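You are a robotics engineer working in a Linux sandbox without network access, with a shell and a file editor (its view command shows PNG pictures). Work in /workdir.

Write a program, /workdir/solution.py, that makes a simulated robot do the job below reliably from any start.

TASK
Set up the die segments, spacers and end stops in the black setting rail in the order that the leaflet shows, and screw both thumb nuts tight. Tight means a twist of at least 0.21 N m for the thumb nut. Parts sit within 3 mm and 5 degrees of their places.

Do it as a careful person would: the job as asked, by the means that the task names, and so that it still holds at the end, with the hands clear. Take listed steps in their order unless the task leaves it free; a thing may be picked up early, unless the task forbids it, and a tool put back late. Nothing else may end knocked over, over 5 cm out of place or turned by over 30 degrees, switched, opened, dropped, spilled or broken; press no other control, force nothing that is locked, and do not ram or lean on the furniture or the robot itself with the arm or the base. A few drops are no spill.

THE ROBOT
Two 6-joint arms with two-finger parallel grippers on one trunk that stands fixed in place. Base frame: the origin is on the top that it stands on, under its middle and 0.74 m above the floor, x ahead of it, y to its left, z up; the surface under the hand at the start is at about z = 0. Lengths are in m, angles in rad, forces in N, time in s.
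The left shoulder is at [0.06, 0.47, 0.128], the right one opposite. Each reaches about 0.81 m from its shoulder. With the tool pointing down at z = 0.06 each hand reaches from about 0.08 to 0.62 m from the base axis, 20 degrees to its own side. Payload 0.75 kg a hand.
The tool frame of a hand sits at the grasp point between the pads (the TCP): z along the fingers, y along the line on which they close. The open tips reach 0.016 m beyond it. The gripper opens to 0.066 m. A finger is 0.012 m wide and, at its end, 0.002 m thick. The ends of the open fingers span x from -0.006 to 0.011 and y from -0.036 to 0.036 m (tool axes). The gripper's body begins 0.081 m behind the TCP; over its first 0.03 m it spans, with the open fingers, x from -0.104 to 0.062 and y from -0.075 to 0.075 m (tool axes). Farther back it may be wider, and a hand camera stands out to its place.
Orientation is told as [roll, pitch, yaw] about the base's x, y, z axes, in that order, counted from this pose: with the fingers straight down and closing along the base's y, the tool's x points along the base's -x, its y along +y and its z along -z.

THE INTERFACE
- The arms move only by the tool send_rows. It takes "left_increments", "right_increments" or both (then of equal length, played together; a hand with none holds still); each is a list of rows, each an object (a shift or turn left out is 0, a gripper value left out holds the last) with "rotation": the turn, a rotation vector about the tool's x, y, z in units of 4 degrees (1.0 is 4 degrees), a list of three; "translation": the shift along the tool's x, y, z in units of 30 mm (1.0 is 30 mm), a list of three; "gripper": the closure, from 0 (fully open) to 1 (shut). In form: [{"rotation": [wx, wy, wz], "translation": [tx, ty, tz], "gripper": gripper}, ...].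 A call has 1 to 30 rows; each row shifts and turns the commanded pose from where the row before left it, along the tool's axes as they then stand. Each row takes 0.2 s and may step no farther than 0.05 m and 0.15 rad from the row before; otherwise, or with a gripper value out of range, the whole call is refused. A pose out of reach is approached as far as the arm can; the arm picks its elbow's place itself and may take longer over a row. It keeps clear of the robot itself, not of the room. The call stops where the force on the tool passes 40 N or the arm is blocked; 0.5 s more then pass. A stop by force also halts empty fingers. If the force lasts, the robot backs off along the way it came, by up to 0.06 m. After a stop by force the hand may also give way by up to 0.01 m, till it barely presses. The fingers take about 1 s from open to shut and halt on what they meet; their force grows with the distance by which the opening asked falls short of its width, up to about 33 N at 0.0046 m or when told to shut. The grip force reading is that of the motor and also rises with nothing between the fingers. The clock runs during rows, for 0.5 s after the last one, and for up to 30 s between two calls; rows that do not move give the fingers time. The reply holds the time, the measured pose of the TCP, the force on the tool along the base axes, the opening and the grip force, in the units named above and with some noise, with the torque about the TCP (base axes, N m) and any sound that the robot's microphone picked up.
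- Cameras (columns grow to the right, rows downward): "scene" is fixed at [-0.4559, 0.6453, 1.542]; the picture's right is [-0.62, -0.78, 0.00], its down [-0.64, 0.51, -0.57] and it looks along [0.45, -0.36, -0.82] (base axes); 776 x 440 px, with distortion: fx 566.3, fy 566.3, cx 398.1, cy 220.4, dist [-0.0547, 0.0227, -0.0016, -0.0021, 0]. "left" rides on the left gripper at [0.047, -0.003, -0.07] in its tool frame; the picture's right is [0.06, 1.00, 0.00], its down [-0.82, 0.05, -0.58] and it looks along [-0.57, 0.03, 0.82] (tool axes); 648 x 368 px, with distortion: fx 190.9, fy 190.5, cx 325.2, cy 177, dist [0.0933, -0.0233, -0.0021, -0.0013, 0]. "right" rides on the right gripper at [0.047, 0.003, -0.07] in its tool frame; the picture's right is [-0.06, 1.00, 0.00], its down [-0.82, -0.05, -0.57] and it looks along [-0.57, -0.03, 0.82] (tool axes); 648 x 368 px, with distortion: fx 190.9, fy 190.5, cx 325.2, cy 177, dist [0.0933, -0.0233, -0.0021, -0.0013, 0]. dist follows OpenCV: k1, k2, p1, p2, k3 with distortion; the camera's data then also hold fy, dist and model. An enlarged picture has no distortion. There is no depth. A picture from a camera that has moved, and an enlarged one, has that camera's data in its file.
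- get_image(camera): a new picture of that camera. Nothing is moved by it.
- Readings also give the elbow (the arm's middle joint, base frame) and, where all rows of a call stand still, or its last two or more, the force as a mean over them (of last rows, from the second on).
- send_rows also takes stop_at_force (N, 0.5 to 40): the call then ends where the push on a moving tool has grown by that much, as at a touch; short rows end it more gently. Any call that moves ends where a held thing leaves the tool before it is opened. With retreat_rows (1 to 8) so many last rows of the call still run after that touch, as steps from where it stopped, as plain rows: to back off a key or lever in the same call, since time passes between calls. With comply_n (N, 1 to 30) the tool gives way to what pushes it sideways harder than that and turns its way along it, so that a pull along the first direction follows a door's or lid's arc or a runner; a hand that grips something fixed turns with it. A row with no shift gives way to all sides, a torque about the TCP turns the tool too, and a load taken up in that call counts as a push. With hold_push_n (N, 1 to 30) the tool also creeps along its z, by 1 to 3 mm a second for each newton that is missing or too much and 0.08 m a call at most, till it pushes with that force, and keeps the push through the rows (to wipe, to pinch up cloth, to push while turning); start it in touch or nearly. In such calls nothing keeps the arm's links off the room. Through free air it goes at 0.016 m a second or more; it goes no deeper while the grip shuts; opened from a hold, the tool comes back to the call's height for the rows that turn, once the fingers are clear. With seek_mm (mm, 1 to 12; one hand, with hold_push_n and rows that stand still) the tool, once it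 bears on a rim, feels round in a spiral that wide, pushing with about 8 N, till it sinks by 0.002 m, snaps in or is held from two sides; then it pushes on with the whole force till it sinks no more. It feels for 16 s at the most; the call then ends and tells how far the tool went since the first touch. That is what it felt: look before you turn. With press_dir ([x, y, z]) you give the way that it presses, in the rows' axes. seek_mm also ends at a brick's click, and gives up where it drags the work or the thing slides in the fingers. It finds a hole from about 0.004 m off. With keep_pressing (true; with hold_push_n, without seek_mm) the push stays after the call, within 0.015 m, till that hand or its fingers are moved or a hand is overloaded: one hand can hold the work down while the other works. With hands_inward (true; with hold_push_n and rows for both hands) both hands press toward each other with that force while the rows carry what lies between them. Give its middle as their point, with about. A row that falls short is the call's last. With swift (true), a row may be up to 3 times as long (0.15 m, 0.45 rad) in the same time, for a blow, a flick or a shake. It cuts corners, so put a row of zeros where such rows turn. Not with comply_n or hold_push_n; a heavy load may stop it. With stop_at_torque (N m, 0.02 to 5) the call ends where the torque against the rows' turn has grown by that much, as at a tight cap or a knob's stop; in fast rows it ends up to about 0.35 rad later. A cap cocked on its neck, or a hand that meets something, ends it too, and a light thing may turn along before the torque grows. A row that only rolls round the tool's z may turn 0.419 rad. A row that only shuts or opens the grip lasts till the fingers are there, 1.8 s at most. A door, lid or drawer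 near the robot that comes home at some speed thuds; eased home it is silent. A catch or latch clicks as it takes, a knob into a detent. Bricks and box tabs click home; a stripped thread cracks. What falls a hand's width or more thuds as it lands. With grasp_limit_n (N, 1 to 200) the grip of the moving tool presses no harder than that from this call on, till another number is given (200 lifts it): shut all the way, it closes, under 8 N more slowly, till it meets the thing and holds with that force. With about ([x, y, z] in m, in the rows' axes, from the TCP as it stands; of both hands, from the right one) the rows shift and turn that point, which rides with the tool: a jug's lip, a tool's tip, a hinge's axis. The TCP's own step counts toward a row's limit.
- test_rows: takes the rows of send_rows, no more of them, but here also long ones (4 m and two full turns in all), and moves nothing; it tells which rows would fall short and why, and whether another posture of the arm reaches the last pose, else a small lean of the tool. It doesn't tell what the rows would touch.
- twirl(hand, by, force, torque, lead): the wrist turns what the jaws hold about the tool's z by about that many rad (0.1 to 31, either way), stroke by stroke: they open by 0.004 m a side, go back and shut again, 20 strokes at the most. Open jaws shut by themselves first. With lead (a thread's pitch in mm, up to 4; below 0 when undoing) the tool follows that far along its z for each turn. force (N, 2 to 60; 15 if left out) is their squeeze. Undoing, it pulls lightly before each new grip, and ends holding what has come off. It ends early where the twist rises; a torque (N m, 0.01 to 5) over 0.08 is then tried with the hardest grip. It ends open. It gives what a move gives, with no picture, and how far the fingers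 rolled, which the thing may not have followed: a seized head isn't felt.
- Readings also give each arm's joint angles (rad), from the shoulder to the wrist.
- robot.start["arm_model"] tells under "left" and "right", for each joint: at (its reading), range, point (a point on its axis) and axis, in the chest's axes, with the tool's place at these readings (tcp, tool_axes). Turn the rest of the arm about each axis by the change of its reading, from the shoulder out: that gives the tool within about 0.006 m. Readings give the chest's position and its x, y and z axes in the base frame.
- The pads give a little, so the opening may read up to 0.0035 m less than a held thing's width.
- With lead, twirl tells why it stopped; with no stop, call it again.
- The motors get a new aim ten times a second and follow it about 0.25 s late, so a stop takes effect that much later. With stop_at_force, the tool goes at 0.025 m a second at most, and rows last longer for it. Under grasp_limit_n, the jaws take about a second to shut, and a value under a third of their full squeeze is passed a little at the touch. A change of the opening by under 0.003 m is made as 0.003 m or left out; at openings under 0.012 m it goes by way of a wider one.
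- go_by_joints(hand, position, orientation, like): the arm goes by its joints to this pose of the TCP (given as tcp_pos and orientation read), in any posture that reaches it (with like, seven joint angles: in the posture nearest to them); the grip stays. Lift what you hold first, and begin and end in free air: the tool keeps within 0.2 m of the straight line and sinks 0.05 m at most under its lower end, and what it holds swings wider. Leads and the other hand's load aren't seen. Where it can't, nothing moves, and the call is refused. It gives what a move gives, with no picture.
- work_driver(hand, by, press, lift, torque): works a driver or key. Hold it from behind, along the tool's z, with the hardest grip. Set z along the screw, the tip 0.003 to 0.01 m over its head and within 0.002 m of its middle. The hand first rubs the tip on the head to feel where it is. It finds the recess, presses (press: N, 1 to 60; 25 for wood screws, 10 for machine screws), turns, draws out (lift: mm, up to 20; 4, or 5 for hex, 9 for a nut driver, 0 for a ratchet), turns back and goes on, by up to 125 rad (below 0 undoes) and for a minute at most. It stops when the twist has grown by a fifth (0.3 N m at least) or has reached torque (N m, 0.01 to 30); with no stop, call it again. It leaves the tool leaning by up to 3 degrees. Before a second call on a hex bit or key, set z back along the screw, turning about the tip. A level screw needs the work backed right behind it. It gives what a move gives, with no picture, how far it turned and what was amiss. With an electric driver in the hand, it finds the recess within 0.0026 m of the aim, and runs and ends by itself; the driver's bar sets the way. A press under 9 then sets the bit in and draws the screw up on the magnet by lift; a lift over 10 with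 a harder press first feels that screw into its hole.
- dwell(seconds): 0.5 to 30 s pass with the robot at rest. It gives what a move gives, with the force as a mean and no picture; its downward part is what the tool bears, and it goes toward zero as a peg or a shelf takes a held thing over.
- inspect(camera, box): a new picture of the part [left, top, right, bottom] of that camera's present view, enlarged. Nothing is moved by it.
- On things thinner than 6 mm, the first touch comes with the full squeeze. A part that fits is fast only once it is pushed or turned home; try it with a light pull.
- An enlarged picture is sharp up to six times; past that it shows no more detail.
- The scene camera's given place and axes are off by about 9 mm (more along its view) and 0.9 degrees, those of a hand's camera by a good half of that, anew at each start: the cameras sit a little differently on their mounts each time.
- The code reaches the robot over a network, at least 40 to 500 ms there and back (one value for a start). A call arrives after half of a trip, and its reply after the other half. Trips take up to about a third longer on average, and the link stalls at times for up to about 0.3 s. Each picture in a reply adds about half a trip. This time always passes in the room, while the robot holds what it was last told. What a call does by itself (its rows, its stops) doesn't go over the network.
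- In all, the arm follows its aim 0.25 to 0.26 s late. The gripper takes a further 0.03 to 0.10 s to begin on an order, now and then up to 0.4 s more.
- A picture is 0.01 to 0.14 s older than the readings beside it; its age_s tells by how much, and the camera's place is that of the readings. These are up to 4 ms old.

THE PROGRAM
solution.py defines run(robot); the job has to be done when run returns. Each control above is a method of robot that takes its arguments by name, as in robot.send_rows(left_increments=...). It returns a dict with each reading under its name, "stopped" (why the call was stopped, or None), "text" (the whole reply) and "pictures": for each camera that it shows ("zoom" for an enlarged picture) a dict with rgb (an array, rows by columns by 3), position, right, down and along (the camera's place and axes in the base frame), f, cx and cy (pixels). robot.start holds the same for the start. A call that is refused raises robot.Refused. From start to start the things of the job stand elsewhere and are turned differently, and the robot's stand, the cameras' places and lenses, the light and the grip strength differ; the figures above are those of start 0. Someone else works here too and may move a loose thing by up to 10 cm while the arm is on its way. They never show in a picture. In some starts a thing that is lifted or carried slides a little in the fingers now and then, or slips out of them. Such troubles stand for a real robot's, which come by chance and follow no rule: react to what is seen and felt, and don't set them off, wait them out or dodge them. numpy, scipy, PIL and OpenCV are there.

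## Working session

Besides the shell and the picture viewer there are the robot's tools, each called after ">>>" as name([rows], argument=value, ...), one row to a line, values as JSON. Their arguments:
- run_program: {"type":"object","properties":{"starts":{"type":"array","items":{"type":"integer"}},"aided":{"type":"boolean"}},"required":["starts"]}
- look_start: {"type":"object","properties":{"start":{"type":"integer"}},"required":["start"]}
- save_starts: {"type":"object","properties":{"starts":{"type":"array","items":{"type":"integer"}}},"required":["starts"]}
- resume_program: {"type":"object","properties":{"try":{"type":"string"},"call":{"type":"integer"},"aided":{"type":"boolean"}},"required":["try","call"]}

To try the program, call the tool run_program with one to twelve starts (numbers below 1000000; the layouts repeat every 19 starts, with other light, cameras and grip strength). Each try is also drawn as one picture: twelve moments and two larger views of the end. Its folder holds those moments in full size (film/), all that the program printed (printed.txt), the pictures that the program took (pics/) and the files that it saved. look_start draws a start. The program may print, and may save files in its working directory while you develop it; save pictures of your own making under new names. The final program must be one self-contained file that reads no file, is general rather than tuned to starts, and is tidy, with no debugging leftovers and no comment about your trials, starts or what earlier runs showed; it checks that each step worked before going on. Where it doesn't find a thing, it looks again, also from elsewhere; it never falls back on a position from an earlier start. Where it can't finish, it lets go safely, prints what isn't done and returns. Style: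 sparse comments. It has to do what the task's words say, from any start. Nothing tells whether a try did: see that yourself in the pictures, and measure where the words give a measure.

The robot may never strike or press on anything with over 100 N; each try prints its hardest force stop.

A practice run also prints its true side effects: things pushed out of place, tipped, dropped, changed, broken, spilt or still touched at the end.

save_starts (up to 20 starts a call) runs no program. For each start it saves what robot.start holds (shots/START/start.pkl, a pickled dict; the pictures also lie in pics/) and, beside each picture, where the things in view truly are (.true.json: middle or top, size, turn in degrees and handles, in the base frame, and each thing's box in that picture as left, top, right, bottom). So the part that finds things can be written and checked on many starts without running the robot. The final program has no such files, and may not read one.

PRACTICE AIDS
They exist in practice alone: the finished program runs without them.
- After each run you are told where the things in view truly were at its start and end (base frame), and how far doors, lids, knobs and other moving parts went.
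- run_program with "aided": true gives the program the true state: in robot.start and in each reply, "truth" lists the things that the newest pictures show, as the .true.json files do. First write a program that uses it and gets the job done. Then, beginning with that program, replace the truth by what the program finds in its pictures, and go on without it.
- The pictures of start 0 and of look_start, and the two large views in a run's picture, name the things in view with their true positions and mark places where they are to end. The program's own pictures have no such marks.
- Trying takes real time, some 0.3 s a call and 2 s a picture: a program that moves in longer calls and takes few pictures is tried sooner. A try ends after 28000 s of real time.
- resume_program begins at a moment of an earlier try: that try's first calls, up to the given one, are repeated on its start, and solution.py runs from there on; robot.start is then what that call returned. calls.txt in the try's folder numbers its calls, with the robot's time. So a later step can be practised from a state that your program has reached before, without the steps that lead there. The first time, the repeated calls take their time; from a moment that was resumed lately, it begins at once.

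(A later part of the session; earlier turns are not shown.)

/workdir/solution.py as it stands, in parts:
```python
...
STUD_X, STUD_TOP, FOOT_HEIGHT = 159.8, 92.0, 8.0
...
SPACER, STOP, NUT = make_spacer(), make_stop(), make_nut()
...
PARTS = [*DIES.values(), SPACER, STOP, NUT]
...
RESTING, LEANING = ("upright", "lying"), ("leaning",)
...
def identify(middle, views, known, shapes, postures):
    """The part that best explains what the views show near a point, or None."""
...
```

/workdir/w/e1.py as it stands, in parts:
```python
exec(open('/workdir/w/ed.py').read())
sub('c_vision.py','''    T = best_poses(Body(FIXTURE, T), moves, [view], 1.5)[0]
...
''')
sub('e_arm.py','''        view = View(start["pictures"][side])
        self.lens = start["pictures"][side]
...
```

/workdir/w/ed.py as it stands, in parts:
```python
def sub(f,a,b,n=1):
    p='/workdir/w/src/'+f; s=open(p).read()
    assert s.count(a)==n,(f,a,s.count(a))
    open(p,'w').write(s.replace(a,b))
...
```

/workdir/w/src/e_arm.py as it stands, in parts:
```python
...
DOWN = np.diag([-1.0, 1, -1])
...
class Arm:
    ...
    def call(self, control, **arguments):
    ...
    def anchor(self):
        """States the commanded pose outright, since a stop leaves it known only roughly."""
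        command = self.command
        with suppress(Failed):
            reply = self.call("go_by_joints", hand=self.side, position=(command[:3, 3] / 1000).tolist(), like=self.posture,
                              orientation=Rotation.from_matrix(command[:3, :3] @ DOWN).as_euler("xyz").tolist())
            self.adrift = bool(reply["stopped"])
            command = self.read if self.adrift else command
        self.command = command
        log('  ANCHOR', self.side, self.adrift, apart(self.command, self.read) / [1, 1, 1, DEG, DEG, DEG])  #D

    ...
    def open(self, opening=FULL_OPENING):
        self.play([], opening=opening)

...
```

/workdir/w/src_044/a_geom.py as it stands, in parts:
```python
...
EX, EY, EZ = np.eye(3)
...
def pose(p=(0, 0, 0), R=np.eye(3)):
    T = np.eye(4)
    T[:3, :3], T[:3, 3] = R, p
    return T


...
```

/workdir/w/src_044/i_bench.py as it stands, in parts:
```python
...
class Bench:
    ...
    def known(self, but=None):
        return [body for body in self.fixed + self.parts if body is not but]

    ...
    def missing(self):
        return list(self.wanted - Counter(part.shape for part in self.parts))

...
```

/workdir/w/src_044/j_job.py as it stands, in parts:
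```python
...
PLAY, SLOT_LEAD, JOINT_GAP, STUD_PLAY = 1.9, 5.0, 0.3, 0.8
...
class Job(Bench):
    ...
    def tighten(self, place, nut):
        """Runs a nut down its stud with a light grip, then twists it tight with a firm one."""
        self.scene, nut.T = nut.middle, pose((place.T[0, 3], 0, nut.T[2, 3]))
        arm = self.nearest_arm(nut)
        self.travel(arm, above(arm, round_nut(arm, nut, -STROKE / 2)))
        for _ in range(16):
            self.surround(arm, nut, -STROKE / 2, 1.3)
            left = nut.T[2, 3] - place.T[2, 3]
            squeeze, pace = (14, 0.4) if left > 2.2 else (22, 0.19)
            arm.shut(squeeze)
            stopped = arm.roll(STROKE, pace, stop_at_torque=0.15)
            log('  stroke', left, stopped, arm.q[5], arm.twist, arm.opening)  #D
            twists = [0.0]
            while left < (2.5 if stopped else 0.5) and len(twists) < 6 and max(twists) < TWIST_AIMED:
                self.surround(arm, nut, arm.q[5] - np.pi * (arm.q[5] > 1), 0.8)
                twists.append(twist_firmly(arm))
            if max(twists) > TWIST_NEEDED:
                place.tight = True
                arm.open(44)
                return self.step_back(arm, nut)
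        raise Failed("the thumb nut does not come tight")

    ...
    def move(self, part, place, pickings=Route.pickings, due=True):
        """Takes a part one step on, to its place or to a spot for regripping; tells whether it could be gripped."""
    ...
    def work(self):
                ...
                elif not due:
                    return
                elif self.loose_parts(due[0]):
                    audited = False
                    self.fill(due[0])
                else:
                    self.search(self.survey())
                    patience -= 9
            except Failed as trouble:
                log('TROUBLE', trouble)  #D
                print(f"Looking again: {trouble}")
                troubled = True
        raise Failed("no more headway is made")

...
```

```bash
cd /workdir; python3 w/fin.py; cp solution.py w/final_046.py; wc solution.py; awk 'length>120' solution.py; cat w/src/a_geom.py w/src/b_shapes.py
```

```text
2048 lines, longest 124
 2048 11856 97445 solution.py
            reply = self.call("go_by_joints", hand=self.side, position=(command[:3, 3] / 1000).tolist(), like=self.posture,
                part = identify(lump[0], views, self.known(), PARTS, RESTING) if self.missing() or lump[1] > 150 else None
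        mouth = pose((STUD_TOP - home[2, 3] - FOOT_HEIGHT * (shape is STOP)) * EZ if on_stud else (SLOT_LEAD, 0, 15)) @ home
        return any(gaps[other] < 50 and self.move(other, others[other], due=False) for other in sorted(gaps, key=gaps.get))
"""Sets up die segments, spacers and end stops in the setting rail and tightens the thumb nuts.

Each arm calibrates itself against the rail. The parts are found by fitting their shapes to the
hand cameras' pictures, and are regripped on the table where one grip cannot bring them home.
Lengths are in mm. The world frame is the rail's: x along it from left to right, y away from
the robot, z up from the table.
"""
import itertools
from collections import Counter
from contextlib import suppress
from functools import cached_property, lru_cache, partial

import cv2
import numpy as np
from numpy.lib.stride_tricks import sliding_window_view
from scipy import ndimage, sparse
from scipy.optimize import least_squares
from scipy.spatial import ConvexHull
from scipy.spatial.transform import Rotation

EX, EY, EZ = np.eye(3)
DEG = np.pi / 180


class Failed(Exception):
    """A step did not work out."""


# ---------------------------------------------------------------- geometry

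def norm(v):
    return np.linalg.norm(v, axis=-1)


def unit(v):
    return v / (norm(v)[..., None] + 1e-12)


def rot(vector):
    return cv2.Rodrigues(np.array(vector, float))[0]


def rotvec(T):
    return Rotation.from_matrix(T[..., :3, :3]).as_rotvec()


def turn(x=0.0, y=0.0, z=0.0):
    return rot(z * EZ) @ rot(y * EY) @ rot(x * EX)


def pose(p=(0, 0, 0), R=np.eye(3)):
    T = np.eye(4)
    T[:3, :3], T[:3, 3] = R, p
    return T


def inv(T):
    return pose(-T[:3, 3] @ T[:3, :3], T[:3, :3].T)


def at(T, points):
    return np.asarray(points) @ T[:3, :3].T + T[:3, 3]


def nudge(T, step, pivot):
    """T shifted by step[:3] and turned by step[3:] about the pivot."""
    R = rot(step[3:])
    return pose(pivot + step[:3] + R @ (T[:3, 3] - pivot), R @ T[:3, :3])


def apart(A, B):
    return np.r_[A[:3, 3] - B[:3, 3], rotvec(A @ inv(B))]


def lattice(*axes):
    return np.stack(np.meshgrid(*axes, indexing="ij"), -1).reshape(-1, len(axes))


def spread(low, high, step):
    return np.linspace(low, high, max(2, int(round((high - low) / step)) + 1))


def sphere(count):
    z = 1 - (2 * np.arange(count) + 1) / count
    angle = np.arange(count) * np.pi * (3 - np.sqrt(5))
    return np.c_[np.sqrt(1 - z * z)[:, None] * np.c_[np.cos(angle), np.sin(angle)], z]


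def points_along(lines, counts):
    line = np.repeat(np.arange(len(lines)), counts)
    share = (np.arange(counts.sum()) - np.repeat(np.cumsum(counts) - counts, counts) + 0.5) / counts[line]
    ways = lines[line, 1] - lines[line, 0]
    return lines[line, 0] + share[:, None] * ways, unit(ways)
# ---------------------------------------------------------------- shapes

ASPECTS = sphere(250)


def mirrored(half):
    return half + [(-y, z) for y, z in half[::-1] if y]


def circle(radius, z, count=16, x=0.0, y=0.0):
    angles = (np.arange(count) + 0.5) * 2 * np.pi / count
    return [(x + radius * np.cos(a), y + radius * np.sin(a), z) for a in angles]


class Shape:
    """Convex solids for hiding and collisions, edges for fitting, and paint for telling apart."""

    def __init__(self, name, colour="dark"):
        self.name, self.colour = name, colour
        self.band, self.lean = None, 0.0
        self.marked = lambda points, normals: np.zeros(len(points), bool)
        self.solids, self.corners, self.edges, self.cylinders = [], [], [], []

    def hull(self, points):
        points = np.array(points, float)
        self.solids.append(np.unique(ConvexHull(points).equations.round(5), axis=0))
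        self.corners.append(points)
        return self

    def bar(self, profile, x0, x1):
        return self.hull([(x, y, z) for x in (x0, x1) for y, z in profile])

    def box(self, xs, ys, zs):
        return self.hull(lattice(xs, ys, zs))

    def loop(self, points):
        self.edges += zip(points, points[1:] + points[:1])

    def outline(self, profile, x0, x1):
        self.edges += [((x0, y, z), (x1, y, z)) for y, z in profile]
        for x in (x0, x1):
            self.loop([(x, y, z) for y, z in profile])

    @cached_property
    def bounds(self):
        corners = np.concatenate(self.corners)
        return np.array([corners.min(0), corners.max(0)])

    @cached_property
    def middle(self):
        return self.bounds.mean(0)

    @cached_property
    def radius(self):
        return norm(np.concatenate(self.corners) - self.middle).max()

    @cached_property
    def lines(self):
        return np.array(self.edges, float)

    @cached_property
    def skin(self):
        """Points on the surface, some 4 mm apart, and their normals."""
        grid = lattice(*(spread(a + 1.5, b - 1.5, 4) for a, b in self.bounds.T))
        points, normals = [], []
        for planes in self.solids:
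            for plane in planes:
                height = grid @ plane[:3] + plane[3]
                on = (grid - height[:, None] * plane[:3])[np.abs(height + 0.1) < 2]
                on = on[(on @ planes[:, :3].T + planes[:, 3]).max(1) < 0.01]
                on = on[self.distance(on + 0.3 * plane[:3]) > 0.1]
                points += list(on)
                normals += [plane[:3]] * len(on)
        return np.array(points), np.array(normals)

    @cached_property
    def cloud(self):
        return np.concatenate([self.skin[0][::3], self.lines[:, 0], self.lines.mean(1)])

    @cached_property
    def aspects(self):
        """Edge and surface points round the middle, and how much each shows from each aspect."""
        edges, ways = points_along(self.lines, np.rint(norm(self.lines[:, 1] - self.lines[:, 0]) / 4).astype(int))
        skin, normals = self.skin
        eyes = self.middle + 230 * ASPECTS
        shown = np.array([~self.hides(eye, edges) for eye in eyes])
        area = np.array([~self.hides(eye, skin) * np.maximum((unit(eye - skin) * normals).sum(1), 0) for eye in eyes])
        return edges - self.middle, ways, skin - self.middle, self.marked(skin, normals), shown, 16 * area

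    def lines_from(self, eye):
        flanks = []
        for x, y, z0, z1, radius in self.cylinders:
            towards = np.arctan2(eye[1] - y, eye[0] - x)
            half = np.arccos(radius / max(radius, np.hypot(eye[0] - x, eye[1] - y)))
            flanks += [[(x + radius * np.cos(a), y + radius * np.sin(a), z) for z in (z0, z1)]
                       for a in (towards - half, towards + half)]
        return np.concatenate([self.lines, flanks]) if flanks else self.lines

    def distance(self, points):
        return np.min([(planes[:, :3] @ points.T + planes[:, 3:]).max(0) for planes in self.solids], 0)

    def hides(self, eye, points, margin=-0.15):
        rays = points - eye
        share = np.clip(rays @ (self.middle - eye) / (rays * rays).sum(1), 0, 1)
        near = norm(eye + share[:, None] * rays - self.middle) < self.radius + 2 * abs(margin)
        hidden = np.zeros(len(points), bool)
        rays = rays[near].T
        for planes in self.solids if near.any() else ():
            slope = planes[:, :3] @ rays + 1e-9
            cut = (margin - planes[:, 3] - planes[:, :3] @ eye)[:, None] / slope
            enter = np.where(slope < 0, cut, 0).max(0, initial=0)
            hidden[near] |= enter < np.where(slope > 0, cut, 1).min(0, initial=1)
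        return hidden


class Body:
    def __init__(self, shape, T=np.eye(4), margin=-0.15):
        self.shape, self.T, self.margin = shape, T, margin

    @property
    def middle(self):
        return at(self.T, self.shape.middle)

    def hides(self, eye, points):
        back = inv(self.T)
        return self.shape.hides(at(back, eye), at(back, points), self.margin)

    def distance(self, points):
        return self.shape.distance(at(inv(self.T), points))


DIE_SIZES = {"yellow": (8, 4), "blue": (10, 6), "green": (12, 8)}  # half widths of the body and of the V
TANG = [(5.5, 0), (6.2, 0.7)]
STUD_X, STUD_TOP, FOOT_HEIGHT = 159.8, 92.0, 8.0


def make_die(colour, length):
    side, vee = DIE_SIZES[colour]
    side, end, root = side - 0.1, length / 2, 61 - 1.036 * vee
    die = Shape(f"{colour} {length} mm die segment")
    die.band, die.lean = colour, (12.9 - side) / 38
    die.marked = lambda points, normals: (np.abs(normals[:, 1]) > 0.99) & (np.abs(points[:, 2] - 49.6) < 8.4)
    shoulder = [(12.9, 15), (12.9, 22.8), (side, 26)]
    die.outline(mirrored(TANG + [(6.2, 15)] + shoulder + [(side, 61), (vee, 61), (0, root)]), -end, end)
    die.bar(mirrored(TANG + [(6.2, 50)]), -end, end).bar(mirrored(shoulder), -end, end)
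    for s in (1, -1):
        die.bar([(-s, 20), (s * side, 20), (s * side, 61), (s * vee, 61), (-s, root - 1.036)], -end, end)
        die.loop([(x * (end - 0.8), s * side, z) for x, z in ((-1, 41.2), (1, 41.2), (1, 58), (-1, 58))])
    return die


def make_spacer():
    spacer = Shape("spacer")
    spacer.outline(mirrored(TANG + [(6.2, 15), (12.9, 15), (12.9, 42.8)]), -10, 10)
    return spacer.bar(mirrored(TANG + [(6.2, 20)]), -10, 10).box((-10, 10), (-12.9, 12.9), (15, 42.8))


def make_stop():
    stop = Shape("end stop", "orange")
    stop.marked = lambda points, normals: points[:, 2] < FOOT_HEIGHT - 0.5
    block, foot = mirrored([(12.9, FOOT_HEIGHT), (12.9, 53.9)]), mirrored(TANG + [(6.2, FOOT_HEIGHT)])
    for profile, x0, x1 in ((block, -18, 18), (foot, -16.9, -9.1), (foot, 9.1, 16.9)):
        stop.bar(profile, x0, x1).outline(profile, x0, x1)
    for z in (FOOT_HEIGHT, 53.9):
        stop.loop(circle(4.8, z))
    return stop


def make_nut():
    nut = Shape("thumb nut", "yellow")
    for radius, z, count in ((14.85, 18, 24), (14.85, 6, 24), (4.3, 18, 12), (9, 0, 16), (4.3, 0, 12)):
        nut.loop(circle(radius, z, count))
    nut.cylinders += [(0, 0, 6, 18, 14.85), (0, 0, 0, 6, 9)]
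    return nut.hull(circle(14.85, 6) + circle(14.85, 18)).hull(circle(9, 0, 8) + circle(9, 7, 8))


def add_channel(shape, x0, x1, middle):
    wall = [(24, 0), (24, 27.9), (7.9, 27.9), (6.8, 26.8)]
    shape.outline([(middle + y, z) for y, z in mirrored(wall + [(6.8, 10)])], x0, x1)
    shape.box((x0, x1), (middle - 24, middle + 24), (0, 10))
    for s in (1, -1):
        shape.bar([(middle + s * y, z) for y, z in wall + [(6.8, 0)]], x0, x1)


def make_rail():
    rail = Shape("rail")
    add_channel(rail, -190, 190, 0)
    rail.edges += [((-190, -24, z), (190, -24, z)) for z in (8, 24.6)]
    rail.edges.append(((-182, -24, 28), (-182, -9, 28)))
    for x, s in itertools.product((-120, 120), (1, -1)):
        lug = [(s * 24, 0), (s * 41.8, 0), (s * 41.8, 5.8), (s * 24, 5.8)]
        rail.bar(lug, x - 13.7, x + 13.7).outline(lug, x - 13.7, x + 13.7)
    for x in (-STUD_X, STUD_X):
        rail.cylinders.append((x, 0, 30, STUD_TOP - 2, 3.95))
        rail.hull(circle(3.9, 0, 8, x) + circle(3.9, STUD_TOP - 1, 8, x))
        rail.loop(circle(3.15, STUD_TOP, 12, x))
    return rail


def add_rack(shape, x0, x1):
    floor = mirrored([(18.5, 0), (18.5, 5.8)])
    shape.box((x0, x1), (-66.5, 66.5), (-20, 5.8)).outline(floor, x0, x1)
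    for middle in (-42.5, 42.5):
        add_channel(shape, x0, x1, middle)
    return shape


@lru_cache(maxsize=None)
def make_fingers(opening):
    """The tool frame's origin lies between the fingers, 16 mm behind the middle of their tips."""
    fingers = Shape("fingers")
    tip = [(5, -0.15, 16), (-5, -0.15, 16), (5, 1.3, 16), (-5, 1.3, 16)]
    root = [(13, 4, -25), (-20, 4, -25), (13, 20, -25), (-20, 20, -25)]
    heel = [(20, 7.5, -60), (-30, 7.5, -60), (20, 34, -40), (-25, 34, -40)]
    for s in (1, -1):
        p = (np.array(tip + root + heel) + opening / 2 * EY) * (1, s, 1)
        fingers.hull(p[:8]).hull(p[4:])
        fingers.edges += [(p[0], p[1]), (p[1], p[5]), (p[2], p[6])]
    return fingers


DIES = {(colour, length): make_die(colour, length) for colour in DIE_SIZES for length in (15, 25, 40, 60)}
SPACER, STOP, NUT = make_spacer(), make_stop(), make_nut()
RAIL = Body(make_rail())
RACKS = [Body(add_rack(Shape("rack", "grey"), x, x + 250)) for x in (-470, 220)]
FIXTURE = add_rack(add_rack(make_rail(), -470, -220), 220, 470)
PARTS = [*DIES.values(), SPACER, STOP, NUT]
LEAFLET = Shape("leaflet", "white").bar([(0, 0), (135, 265), (193, 0)], -210, 210)
POST = Shape("camera post").hull(circle(48, 0) + circle(48, 700))
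PEDESTAL = Shape("arm base").hull(circle(117, 0, 8) + circle(117, 10, 8))
PEDESTAL.hull(circle(68, 0) + circle(68, 80)).hull(circle(55, 0) + circle(55, 160))
KEEP_OUT = Shape("room round an arm's base").hull(circle(108, 0, 24) + circle(108, 84, 24))
STRANGER = Shape("unknown thing").hull(circle(25, 0, 8) + circle(25, 60, 8))
TABLE = np.array([[-600, -420], [600, 380]])
```

```bash
cd /workdir; cat w/src/h_plan.py w/src/i_bench.py
```

```text
# ---------------------------------------------------------------- grips and regrips

PAD_DEPTH, NUT_OFFSET, CARRY_HEIGHT, FAR, REGRIP_COST = 8.0, 2.0, 112.0, 30.0, 2.5


@lru_cache(maxsize=None)
def hand_cloud(opening):
    """Points round the hand, with more margin the farther they lie from the fingertips."""
    levels = ((16, -5, 5, 0, 2), (8, -8, 7, 1, 5), (0, -11, 8, 2, 8), (-12, -16, 11, 3, 14),
              (-25, -20, 13, 4, 21), (-40, -27, 20, 6, 34), (-58, -33, 23, 8, 36))
    points = [lattice(spread(x0, x1, 14), s * (opening / 2 + spread(y0, y1, 14)), [z])
              for z, x0, x1, y0, y1 in levels for s in (1, -1)]
    points += [lattice(spread(-42, 42, 28), spread(-80, 80, 27), [-76]), lattice([-42, 42], [-80, 80], [-125]),
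               lattice([40, 68], [-25, 0, 25], [-58, -100]), lattice([-110, -75], [-40, 0, 40], [-100, -160]),
               circle(48, -185, 8), circle(48, -245, 8)]
    return np.concatenate(points)


def placed(poses, points):
    return points @ poses[..., :3, :3].swapaxes(-1, -2) + poses[..., None, :3, 3]


def clearances(points, bodies, far=FAR):
    """Each point's distance from the bodies, if less than far."""
    flat = points.reshape(-1, 3)
    gaps, low, high = np.full(len(flat), far), flat.min(0), flat.max(0)
    for body in bodies:
        box = at(body.T, lattice(*body.shape.bounds.T))
        if (box.min(0) - far < high).all() and (box.max(0) + far > low).all():
            near = ((flat > box.min(0) - far) & (flat < box.max(0) + far)).all(1)
            gaps[near] = np.minimum(gaps[near], body.distance(flat[near]))
    return gaps.reshape(points.shape[:-1])


def way_out(tools):
    """The direction between the fingers that is nearest to straight up."""
    return unit(EZ - tools[..., :3, 1] * tools[..., 2:3, 1])


def backed_off(tools, distance):
    moved = tools.copy()
    moved[..., :3, 3] += np.asarray(distance)[..., None] * way_out(tools)
    return moved


def grip_width(shape, grips, span=5):
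    """How wide a part is between the pads, within the span of their middle line."""
    x, y, z = np.moveaxis(placed(np.linalg.inv(grips), shape.skin[0]), -1, 0)
    y = y * ((np.abs(x) < span) & (np.abs(z) < 16))
    return np.round(np.ptp(y, axis=-1))


def symmetries(shape):
    return np.array([pose(R=turn(z=yaw * DEG)) for yaw in range(0, 360, 30 if shape is NUT else 180)])


@lru_cache(maxsize=None)
def grips_for(shape):
    """Tool poses in a part's frame: closing across its sides or ends, or from its top to its foot."""
    height, rise, aside = {NUT: (9.5, 4.5, 3), SPACER: (27, 4, 5), STOP: (30, 10, 4)}.get(shape, (31, 15, 4))
    pads, period = [], 360 / len(symmetries(shape))
    for yaw, tilt in lattice(np.arange(0, period, 90), np.arange(0, 360, 10)) * DEG:
        over_shoulders = 38 if shape.band and not yaw and np.cos(tilt) > -0.1 else 0
        pad = pose((aside * np.sin(tilt), 0, max(height + rise * np.cos(tilt), over_shoulders)), turn(y=tilt) @ DOWN)
        pads.append(pose(R=turn(z=yaw)) @ pad @ pose(NUT_OFFSET * (shape is NUT) * EX))
    for flip, yaw in lattice([-90, 90], np.arange(0, period, 15)) * DEG if shape is not STOP else ():
        pads.append(pose(shape.middle, turn(x=flip, z=yaw)))
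    return np.concatenate(symmetries(shape)[:, None] @ pads) @ pose(-PAD_DEPTH * EZ)


@lru_cache(maxsize=None)
def cramped_grips(shape):
    """Shallow, off-centre and leaning grips, each with its seat once shut, the plain grip behind it and its cost."""
    variants = []
    for x, z, lean in lattice([-20, -10, 0, 10, 20], [0, -5], [-20, -10, 0, 10, 20]):
        askew = nudge(np.eye(4), np.r_[0, 0, 0, lean * DEG * EX], 10 * EZ)
        seats = grips_for(shape) @ pose((x, 0, z))
        for i in np.flatnonzero(shape.distance(placed(seats, 11 * EZ[None])[:, 0]) < 0):
            variants.append((seats[i] @ askew, seats[i], i, 0.004 * x ** 2 - 0.1 * z + 0.05 * abs(lean)))
    return [np.array(column) for column in zip(*variants)]


def peaks(obstacles):
    """The tops of the studs and parts, which are slim enough to get between the points round the hand."""
    corners = [at(body.T, lattice(*body.shape.bounds.T)) for body in obstacles if body.shape in PARTS]
    points = np.vstack([lattice([-STUD_X, STUD_X], [0], [STUD_TOP]), *corners])
    return points[points[:, 2] > 35]


def tool_costs(arm, tools, widths, obstacles, lift=32.0):
    """The cost of each tool pose, with the fingers round something of the given width."""
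    lean = np.arccos(np.clip(-tools[..., 2, 2], -1, 1))
    cost = np.where((lean < 62 * DEG) & (np.abs(tools[..., 2, 1]) < 0.8), 0.6 * lean + lean ** 2, np.inf)
    for distance in (0, lift):
        alive = np.isfinite(cost)
        if alive.any():
            cost[alive] += arm.strain(backed_off(tools[alive], distance)) / 2
    for width in np.unique(widths):
        alive = np.isfinite(cost) & (widths == width)
        if alive.any():
            points = placed(tools[alive], hand_cloud(width + 8))
            points = np.concatenate([points, points[:, :24] + 16 * way_out(tools[alive])[:, None]], 1)
            jutting = placed(np.linalg.inv(tools[alive]), peaks(obstacles))
            gap = np.c_[clearances(points, obstacles), points[..., 2], clearances(jutting, [Body(HAND_BOUNDS)])].min(1)
            cost[alive] += np.where(gap > 0.5, 4 / np.clip(gap, 0.5, 12), np.inf)
    return cost


def grip_costs(arm, shape, places, grips, obstacles, lift=32.0):
    """The cost of each grip on a part at each place; grips from top to foot are a last resort."""
    costs = tool_costs(arm, places[:, None] @ grips, grip_width(shape, grips), obstacles, lift)
    return costs + 5 * np.abs(grips[:, 2, 1]).round()


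def drags(arm, part, obstacles):
    """Tool poses and ways for dragging a part with the fingertips on its top, the best first."""
    skin = at(part.T, part.shape.skin[0])
    turns = lattice([-20, 0, 20], [-20, 0, 20], np.arange(0, 360, 30)) * DEG
    tools = np.array([pose(R=turn(*angles) @ DOWN) for angles in turns]) @ pose(-16 * EZ)
    aims = part.middle + np.array([(0, 0, 0)] + circle(12, 0, 4) + circle(28, 0, 8))
    tops = np.unique((skin[:, 2] - 0.2 * norm((skin - aims[:, None])[..., :2])).argmax(1))
    tops = skin[tops] * (0.8, 0.8, 1) + part.middle * (0.2, 0.2, 0)
    options = []
    for way in np.array(circle(45, 0) + circle(20, 0)):
        gaps = clearances(skin + np.outer([0, 0.3, 0.6, 1], way)[:, None], obstacles, 50.0)
        gain = gaps[-1].mean() - gaps[0].mean() + 2 * min((gaps - np.minimum(gaps[0], 0)).min(), 0)
        for top in tops if gain > -8 else ():
            costs = sum(tool_costs(arm, pose(top + share * way) @ tools, 0, obstacles) for share in (0, 0.5, 1))
            costs += 0.05 * norm((top - part.middle)[:2]) - gain + max(abs(top[0] + way[0]) + 45 - TABLE[1, 0], 0)
            options += [(costs[i], pose(top) @ tools[i], way) for i in np.argsort(costs)[:2]]
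    return [option[1:] for option in sorted(options, key=lambda option: option[0]) if np.isfinite(option[0])]


def free_spots(arms, obstacles):
    """Some roomy spots on the table, most of them where both arms reach."""
    between = (arms[0].base + arms[1].base) / 2 * (1, 1, 0)
    spots = lattice(np.arange(-420, 421, 12.0), np.arange(between[1] + 50, 130, 12.0), [0])
    room = clearances(spots + 5 * EZ, obstacles, 75.0)
    chosen = []
    for anchor in ((0, 120), (0, 170), (60, 130), (-60, 130), (170, 150), (-170, 150), (280, 150), (-280, 150)):
        worth = np.where(room > 38, room - 0.25 * norm(spots - between - (*anchor, 0)), -np.inf)
        if np.isfinite(worth.max()):
            chosen.append(spots[worth.argmax()])
            room[norm(spots - chosen[-1]) < 40] = 0
    return chosen


def resting_places(shape, spot):
    places = []
    for rest, yaw in itertools.product(rests(shape), np.arange(0, 360, 20) * DEG):
        if rest[2, 2] > -0.9 and not (shape is NUT and rest[2, 2] > 0.9 and yaw):
            T = pose(spot, turn(z=yaw) @ rest) @ pose(-shape.middle)
            places.append(pose(-at(T, np.concatenate(shape.corners))[:, 2].min() * EZ) @ T)
    return np.array(places)


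class Route:
    """Plans how a part gets home: with one grip if it is due, or by way of spots on the table."""

    def __init__(self, arms, shape, home, obstacles, due=True):
        self.arms, self.shape, self.obstacles, self.due = arms, shape, obstacles, due
        self.grips, self.turns = grips_for(shape), symmetries(shape)
        self.homes = home @ self.turns

    def costs(self, arm, places, grips):
        return grip_costs(arm, self.shape, places, grips, self.obstacles)

    def pooled_costs(self, arm, places):
        """For each place and grip, the least cost among the grips that the part's symmetry makes alike."""
        costs = self.costs(arm, places, self.grips).reshape(len(places), len(self.turns), -1)
        return np.tile(costs.min(1), len(self.turns))

    def home_costs(self, arm, grips):
        lean = np.arccos(np.clip(-grips[:, 2, 2], -1, 1))
        fitting = lean < 9 * DEG if self.shape is NUT else np.abs(grips[:, 1, 1]) > 0.9
        cost = grip_costs(arm, self.shape, self.homes, grips, self.obstacles, 32 if self.shape is NUT else 85)
        return np.where(fitting, cost + 2 * lean ** 2, np.inf)

    @cached_property
    def stages(self):
        """Places on the table, spot by spot, and the cost of getting home from each."""
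        spots = [resting_places(self.shape, spot) for spot in free_spots(self.arms, self.obstacles)]
        if not spots:
            raise Failed("there is no room on the table")
        costs = np.hstack([np.vstack([self.pooled_costs(arm, places) for places in spots]) for arm in self.arms])
        onward = np.concatenate([self.home_costs(arm, self.grips).min(0) for arm in self.arms])
        for _ in range(3):
            remaining = REGRIP_COST + (costs + onward).min(1)
            onward = np.minimum(onward, (costs + remaining[:, None]).min(0))
        return spots, remaining, onward.reshape(2, -1)

    def pickings(self, T):
        """Arms, grips and seats for the part at T, the best first."""
        here = np.array([self.costs(arm, T[None], self.grips)[0] for arm in self.arms])
        direct = here + [self.home_costs(arm, self.grips).min(0) for arm in self.arms]
        yield from self._ranked(direct, self.grips, self.grips, (REGRIP_COST + 3) * self.due)
        yield from self._ranked(here + self.stages[2], self.grips, self.grips)

    def cramped_pickings(self, T):
        grips, seats, plain, extra = cramped_grips(self.shape)
        here = np.array([self.costs(arm, T[None], grips)[0] for arm in self.arms])
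        return self._ranked(here + extra + 0.3 * self.stages[2][:, plain], grips, seats)

    def _ranked(self, costs, grips, seats, limit=np.inf):
        for side, index in zip(*np.unravel_index(np.argsort(costs, None), costs.shape)):
            if costs[side, index] < limit:
                DEV['pick'] = (self.arms[side].side, 'cost', costs[side, index], 'grip z', grips[index][:3, 2], 'y', grips[index][:3, 1], *(['CRAMPED', at(grips[index], 11 * EZ)] if grips is not seats else []))  #D
                yield self.arms[side], grips[index], seats[index]

    def destination(self, arm):
        """Where the part in the arm's hand is best taken, and whether that is home."""
        grip = inv(arm.held.T)[None]
        direct = np.where(self.due, self.home_costs(arm, grip)[:, 0], np.inf)
        if direct.min() > REGRIP_COST + 2:
            spots, remaining, _ = self.stages
            staged = np.vstack([self.costs(arm, places, self.turns @ grip) for places in spots])
            staged += np.minimum(remaining, 99)[:, None]
            log('  destination', direct.min(), staged.min())  #D
            if staged.min() < direct.min():
                return np.concatenate(np.concatenate(spots)[:, None] @ self.turns)[staged.argmin()], False
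        if not np.isfinite(direct.min()):
            raise Failed(f"the {self.shape.name} cannot be put anywhere")
        return self.homes[direct.argmin()], True


# ---------------------------------------------------------------- keeping track of the table

def above(arm, tool):
    """A pose over the given one in which the hand and its load clear everything on the table."""
    points = hand_cloud(FULL_OPENING)
    if arm.held:
        points = np.r_[points, at(arm.held.T, arm.held.shape.cloud)]
    for _ in range(2):
        tool = arm.eased(pose(max(CARRY_HEIGHT - at(tool, points)[:, 2].min(), 0) * EZ) @ tool)
    return tool


class Bench:
    """What stands where, and the arms' ways round it."""

    def __init__(self, robot, wanted):
        self.arms = left, right = Arm(robot, "left"), Arm(robot, "right")
        left.other, right.other = right, left
        self.wanted, self.fixed, self.parts, self.strangers = wanted, [], [], []

    def explore(self):
        """Calibrates both arms and finds out what is on the table."""
        left, right = self.arms
        right.swing(station(right, 340, *PARK))
        seen = {arm: calibrate(arm) for arm in self.arms}
        for arm, views in seen.items():
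            for view in views:
                arm.register(view)
        views = seen[left] + seen[right]
        post = Body(POST, pose((left.cal.base @ inv(left.shoulder))[:3, 3] * (1, 1, 0)))
        self.fixed = [RAIL, *RACKS, find_leaflet(views), post, left.at_base(PEDESTAL), right.at_base(PEDESTAL)]
        self.search(views)

    def known(self, but=None):
        return [body for body in self.fixed + self.parts if body is not but]

    def obstacles(self, but=None):
        strangers = [Body(STRANGER, pose(middle * (1, 1, 0))) for middle, mass in self.strangers
                     if mass > 200 and not (but and but.distance(middle[None]) < 8)]
        return self.known(but) + strangers + [arm.at_base(KEEP_OUT) for arm in self.arms]

    def missing(self):
        return list(self.wanted - Counter(part.shape for part in self.parts))

    def nearest_arm(self, part):
        return min(self.arms, key=lambda arm: norm(arm.base - part.middle))

    def rise(self, arm):
        tool = arm.tool
        top = above(arm, tool)
        height = top[2, 3] - tool[2, 3]
        if height > 8:
            arm.glide(backed_off(tool, min(height, 30)), top, pace=20)

    def park(self, arm):
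        if np.abs(arm.q - arm.park).max() > 0.1:
            self.travel(arm, arm.cal.tool(arm.park), alone=False)

    def travel(self, arm, tool, alone=True):
        if alone:
            self.park(arm.other)
        self.rise(arm)
        goal, obstacles = arm.cal.joints(tool), self.obstacles() + arm.other.bodies()
        points = hand_cloud(FULL_OPENING)
        if arm.held:
            points = np.r_[points, at(arm.held.T, arm.held.shape.cloud)]

        def worth(detour):
            tools = np.array([arm.cal.tool(q) for q in arc(arm.q, goal, 30, detour)])
            gaps = clearances(placed(tools, points), obstacles).min(1)
            return -(np.maximum(18 - gaps, 0) ** 2).sum() - 0.1 * norm(detour)

        detours = ((0, 0, 0), (-50, 0, 20), (-110, 0, 50), (-170, 0, 110), (70, 0, 30))
        arm.swing(goal, max(detours, key=worth))

    def viewpoints(self, arm, point):
        """Costs, tool poses and directions from which the arm can look at a point."""
        camera = arm.cal.camera_in_tool[:3, 3]
        ray = unit((8, 0, 16) - camera)
        tools, directions = [], []
        for heading, slope, yaw in lattice(np.arange(0, 360, 30), [48, 68], np.arange(0, 360, 30)) * DEG:
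            direction, R = turn(y=-slope, z=heading)[:, 0], turn(z=yaw) @ DOWN
            R = rot(unit(np.cross(direction, R @ ray)) * np.arccos(-direction @ R @ ray)) @ R
            tools.append(pose(point + 235 * direction - R @ camera, R))
            directions.append(direction)
        tools = np.array(tools)
        points = placed(tools, hand_cloud(FULL_OPENING))
        safe = (clearances(points, self.obstacles() + arm.other.bodies()) > 22).all(1) & (points[..., 2] > 105).all(1)
        cost = np.where(safe, arm.strain(tools) + np.arccos(np.clip(-tools[:, 2, 2], -1, 1)), np.inf)
        for body in self.fixed[3:]:
            cost[body.hides(point + 10 * EZ, point + 235 * np.array(directions))] += 3
        return cost, tools, np.array(directions)

    def look_round(self, point, count=3):
        """Wide and enlarged views of a point from several sides."""
        options = {arm: self.viewpoints(arm, point) for arm in self.arms}
        arm = max(self.arms, key=lambda arm: (options[arm][0] < 2.5).sum())
        cost, tools, directions = options[arm]
        views = []
        while len(views) < 2 * count and np.isfinite(cost.min()):
            best = (cost + 0.2 * norm(rotvec(tools @ inv(arm.tool)))).argmin()
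            self.travel(arm, tools[best])
            views += [arm.photo(), arm.photo(point, 55)]
            likeness = directions @ directions[best]
            cost = np.where(likeness > np.cos(22 * DEG), np.inf, cost + 4 * np.maximum(likeness - 0.6, 0))
        return views

    def survey(self):
        views = []
        for arm in self.arms:
            self.park(arm.other)
            self.park(arm)
            for place in SURVEY[::-1]:
                self.travel(arm, arm.cal.tool(station(arm, (arm.shoulder @ inv(arm.cal.base))[0, 3], *place)))
                views.append(arm.photo())
        return views

    def vanished(self, views):
        """Forgets the parts in whose place the views show bare table, and gives them."""
        tables = [(view, paints(view.rgb, view.table)["table"]) for view in views if view.valid is not None]
        gone = []
        for part in self.parts:
            core = part.middle + 0.5 * (at(part.T, part.shape.cloud[::4]) - part.middle)
            shares = [look_up(table, view.project(core[view.sees(core)])).sum() / len(core)
                      for view, table in tables if norm(part.middle - view.eye) < 450]
            if max(shares, default=0) > 0.6:
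                gone.append(part)
                log('  vanished', part.shape.name, part.middle, shares)  #D
        self.parts = [part for part in self.parts if part not in gone]
        return gone

    def admit(self, part):
        alike = [other for other in self.parts if other.shape is part.shape]
        if len(alike) >= max(self.wanted[part.shape], 1):
            self.parts.remove(min(alike, key=lambda other: norm(other.middle - part.middle)))
        self.parts.append(part)

    def take_stock(self, views):
        """Identifies what the views show beyond the known things; notes the rest as strangers."""
        self.vanished(views)
        wide = [view for view in views if view.valid is not None]
        for least in (150, 30):
            cells, weights = find_lumps(wide, self.known(), self.arms[0].base[1] - 40)
            self.strangers = []
            while len(cells) and (lump := densest(cells, weights))[1] > least:
                part = identify(lump[0], views, self.known(), PARTS, RESTING) if self.missing() or lump[1] > 150 else None
                left = norm(cells[:, :2] - lump[0][:2]) > (8 if part else 25)
                if part:
                    self.admit(part)
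                    left &= part.distance(cells) > 12
                else:
                    self.strangers.append(lump)
                cells, weights = cells[left], weights[left]
        log('  stock', len(self.parts), 'missing', [shape.name for shape in self.missing()], 'strangers', self.strangers)  #D

    def search(self, views):
        """Takes stock, and looks more closely at strangers while a part is missing."""
        examined = []
        self.take_stock(views)
        while self.missing() and len(examined) < 5:
            fresh = [middle for middle, _ in self.strangers if all(norm(middle - old) > 15 for old in examined)]
            if not fresh:
                break
            examined.append(fresh[0])
            views = views + self.look_round(fresh[0])
            self.take_stock(views)
            for middle, _ in self.strangers:
                if self.missing() and norm(middle - fresh[0]) < 45:
                    part = identify(middle, views, self.known(), self.missing(), LEANING)
                    if part:
                        self.admit(part)
                        self.take_stock(views)
                        break
```

```bash
cd /workdir; cat > w/e2.py <<'E'
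exec(open('/workdir/w/ed.py').read())
sub('e_arm.py','''        command = self.command
        with suppress(Failed):
            reply = self.call("go_by_joints", hand=self.side, position=(command[:3, 3] / 1000).tolist(), like=self.posture,
                              orientation=Rotation.from_matrix(command[:3, :3] @ DOWN).as_euler("xyz").tolist())
''','''        command = self.command
        angles = Rotation.from_matrix(command[:3, :3] @ DOWN).as_euler("xyz")
        with suppress(Failed):
            reply = self.call("go_by_joints", hand=self.side, position=(command[:3, 3] / 1000).tolist(),
                              orientation=angles.tolist(), like=self.posture)
''')
sub('i_bench.py','''                part = identify(lump[0], views, self.known(), PARTS, RESTING) if self.missing() or lump[1] > 150 else None
''','''                matters = self.missing() or lump[1] > 150
                part = identify(lump[0], views, self.known(), PARTS, RESTING) if matters else None
''')
sub('j_job.py','''        mouth = pose((STUD_TOP - home[2, 3] - FOOT_HEIGHT * (shape is STOP)) * EZ if on_stud else (SLOT_LEAD, 0, 15)) @ home
''','''        to_stud_top = (STUD_TOP - home[2, 3] - FOOT_HEIGHT * (shape is STOP)) * EZ
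        mouth = pose(to_stud_top if on_stud else (SLOT_LEAD, 0, 15)) @ home
''')
sub('j_job.py','''        return any(gaps[other] < 50 and self.move(other, others[other], due=False) for other in sorted(gaps, key=gaps.get))
''','''        crowding = [other for other in sorted(gaps, key=gaps.get) if gaps[other] < 50]
        return any(self.move(other, others[other], due=False) for other in crowding)
''')
sub('a_geom.py','''    """A step did not work out."""
''','''    """A step did not work out."""


# A picture that shows too little can leave the numerics with nothing to work on.
MISHAPS = (Failed, ValueError, cv2.error)
''')
sub('j_job.py','except Failed as trouble:','except MISHAPS as trouble:',2)
E
python3 w/e2.py; cat w/fin.py; python3 w/fin.py; grep -n "#" solution.py; python3 - <<'E'
import ast,re,collections
s=open('/workdir/solution.py').read(); t=ast.parse(s)
names=collections.Counter(re.findall(r'\b[A-Za-z_]\w*\b',s))
for n in ast.walk(t):
    if isinstance(n,(ast.FunctionDef,ast.ClassDef)) and names[n.name]<2: print('unused def',n.name)
    if isinstance(n,ast.Name) and isinstance(n.ctx,ast.Store) and names[n.id]<2: print('unused',n.id)
    if isinstance(n,ast.Attribute) and isinstance(n.ctx,ast.Store) and names[n.attr]<2: print('unused attr',n.attr)
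    if isinstance(n,ast.alias) and names[(n.asname or n.name)]<2: print('import',n.name)
    if isinstance(n,ast.FunctionDef):
        loads={x.id for x in ast.walk(n) if isinstance(x,ast.Name) and isinstance(x.ctx,ast.Load)}
        for x in ast.walk(n):
            if isinstance(x,ast.Name) and isinstance(x.ctx,ast.Store) and x.id not in loads and x.id!='_': print(n.name,'local',x.id)
        for a in n.args.args:
            if a.arg not in loads and a.arg!='self': print(n.name,'arg',a.arg)
print(re.findall(r'DEV|log\(|log_',s))
E
sed -n 92,104p solution.py
```

```text
import glob,re
parts=[]
for f in sorted(glob.glob('/workdir/w/src/*.py')):
    s=''.join(l for l in open(f) if not l.rstrip().endswith('#D'))
    parts.append(s.strip('\n'))
s='\n\n\n'.join(parts)+'\n'
s=re.sub(r'\n{4,}','\n\n\n',s)
assert not re.search(r'\blog(_\w+)?\(|DEV|STEPS|checkpoint',s)
open('/workdir/solution.py','w').write(s); open('/workdir/w/final.py','w').write(s)
compile(s,'solution.py','exec'); print(s.count('\n'),'lines, longest',max(map(len,s.split('\n'))))
2056 lines, longest 120
29:# A picture that shows too little can leave the numerics with nothing to work on.
33:# ---------------------------------------------------------------- geometry
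100:# ---------------------------------------------------------------- shapes
231:DIE_SIZES = {"yellow": (8, 4), "blue": (10, 6), "green": (12, 8)}  # half widths of the body and of the V
336:# ---------------------------------------------------------------- pictures and edge fitting
543:    # The long edges fit wherever the model lies along the rail, so several places along it are tried.
548:# ---------------------------------------------------------------- finding the parts
550:# How much a pixel's paint speaks for a surface of some paint; None stands for any other pixel.
777:# ---------------------------------------------------------------- the arms
1151:# ---------------------------------------------------------------- calibration
1153:# Hand poses of the left arm, in the robot's axes: x from the rail, y, z, and roll, pitch, yaw in degrees.
1230:# ---------------------------------------------------------------- grips and regrips
1453:# ---------------------------------------------------------------- keeping track of the table
1627:# ---------------------------------------------------------------- the job
unused def run
[]

def points_along(lines, counts):
    line = np.repeat(np.arange(len(lines)), counts)
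    share = (np.arange(counts.sum()) - np.repeat(np.cumsum(counts) - counts, counts) + 0.5) / counts[line]
    ways = lines[line, 1] - lines[line, 0]
    return lines[line, 0] + share[:, None] * ways, unit(ways)


# ---------------------------------------------------------------- shapes

ASPECTS = sphere(250)
```

```bash
cd /workdir; cat runs/046_start*/log.txt | grep " stroke " | awk '$5=="False"{print $7}' | sort -n | uniq -c | tr '\n' ';'; echo; cat runs/046_start*/log.txt | grep " twists " | cut -c10-; python3 - <<'E'
exec(open('/workdir/w/ed.py').read())
sub('j_job.py','''                place.tight = True
''','''                print(f"The thumb nut holds a twist of {max(twists):.2f} N m.")
                place.tight = True
''')
E
python3 w/fin.py; cp solution.py w/final_047.py
```

```text
      3 -0.02;      5 -0.01;      4 -0.00;      3 0.00;     14 0.01;     14 0.02;      7 0.03;     12 0.04;     15 0.05;      3 0.06;      6 0.07;     12 0.08;      4 0.09;      1 0.10;      1 0.14;      1 0.21;
8   twists 0.27 0.35 0.40 0.38 opening 27.30
6   twists 0.31 0.34 0.35 0.33 0.37 0.32 0.26 opening 29.00
4   twists 0.29 0.26 0.20 0.20 0.13 opening 29.20
2   twists 0.09 0.08 -0.11 opening 28.30
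2   twists -0.01 -0.06 -0.02 0.02 0.13 0.19 0.21 opening 27.10
9   twists 0.29 0.38 0.39 opening 27.30
8   twists 0.27 0.29 0.34 0.42 opening 27.00
9   twists 0.32 0.38 0.40 opening 27.00
0   twists 0.28 0.32 0.41 0.44 opening 27.40
8   twists 0.41 0.36 opening 27.70
9   twists 0.33 0.36 0.34 0.36 0.31 0.29 0.30 opening 28.60
2   twists 0.27 0.23 0.18 0.17 0.17 0.15 0.12 opening 29.30
2   twists 0.12 0.06 0.07 0.03 0.04 -0.05 opening 28.10
3   twists -0.07 -0.02 0.13 0.21 0.28 0.29 0.40 opening 27.40
4   twists 0.35 0.30 0.43 0.45 opening 28.30
8   twists 0.20 0.26 0.29 0.29 0.26 0.28 0.31 opening 27.90
1   twists 0.29 0.32 0.32 0.39 0.33 0.32 0.30 opening 29.10
9   twists 0.13 0.16 -0.01 opening 29.00
9   twists 0.12 0.04 0.10 -0.00 -0.07 opening 28.10
2   twists -0.01 -0.06 -0.00 0.18 0.29 0.37 0.34 opening 27.40
3   twists 0.16 0.15 0.18 0.15 0.09 0.15 -0.06 opening 28.00
4   twists -0.02 -0.02 0.12 0.25 0.22 0.31 0.36 opening 27.00
0   twists 0.36 0.39 0.45 opening 27.10
9   twists 0.32 0.37 0.39 0.37 0.37 0.30 0.38 opening 28.70
0   twists 0.29 0.26 0.21 0.19 0.18 0.09 opening 28.30
4   twists 0.12 0.07 0.10 0.08 0.13 0.28 0.32 opening 27.10
0   twists 0.36 0.41 opening 27.10
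4   twists 0.39 0.43 opening 27.70
0   twists 0.35 0.47 opening 27.00
2   twists 0.37 0.42 opening 28.20
8   twists 0.35 0.41 0.40 opening 27.10
6   twists 0.30 0.30 0.38 0.43 opening 27.00
0   twists 0.42 0.45 opening 27.50
2057 lines, longest 120
```

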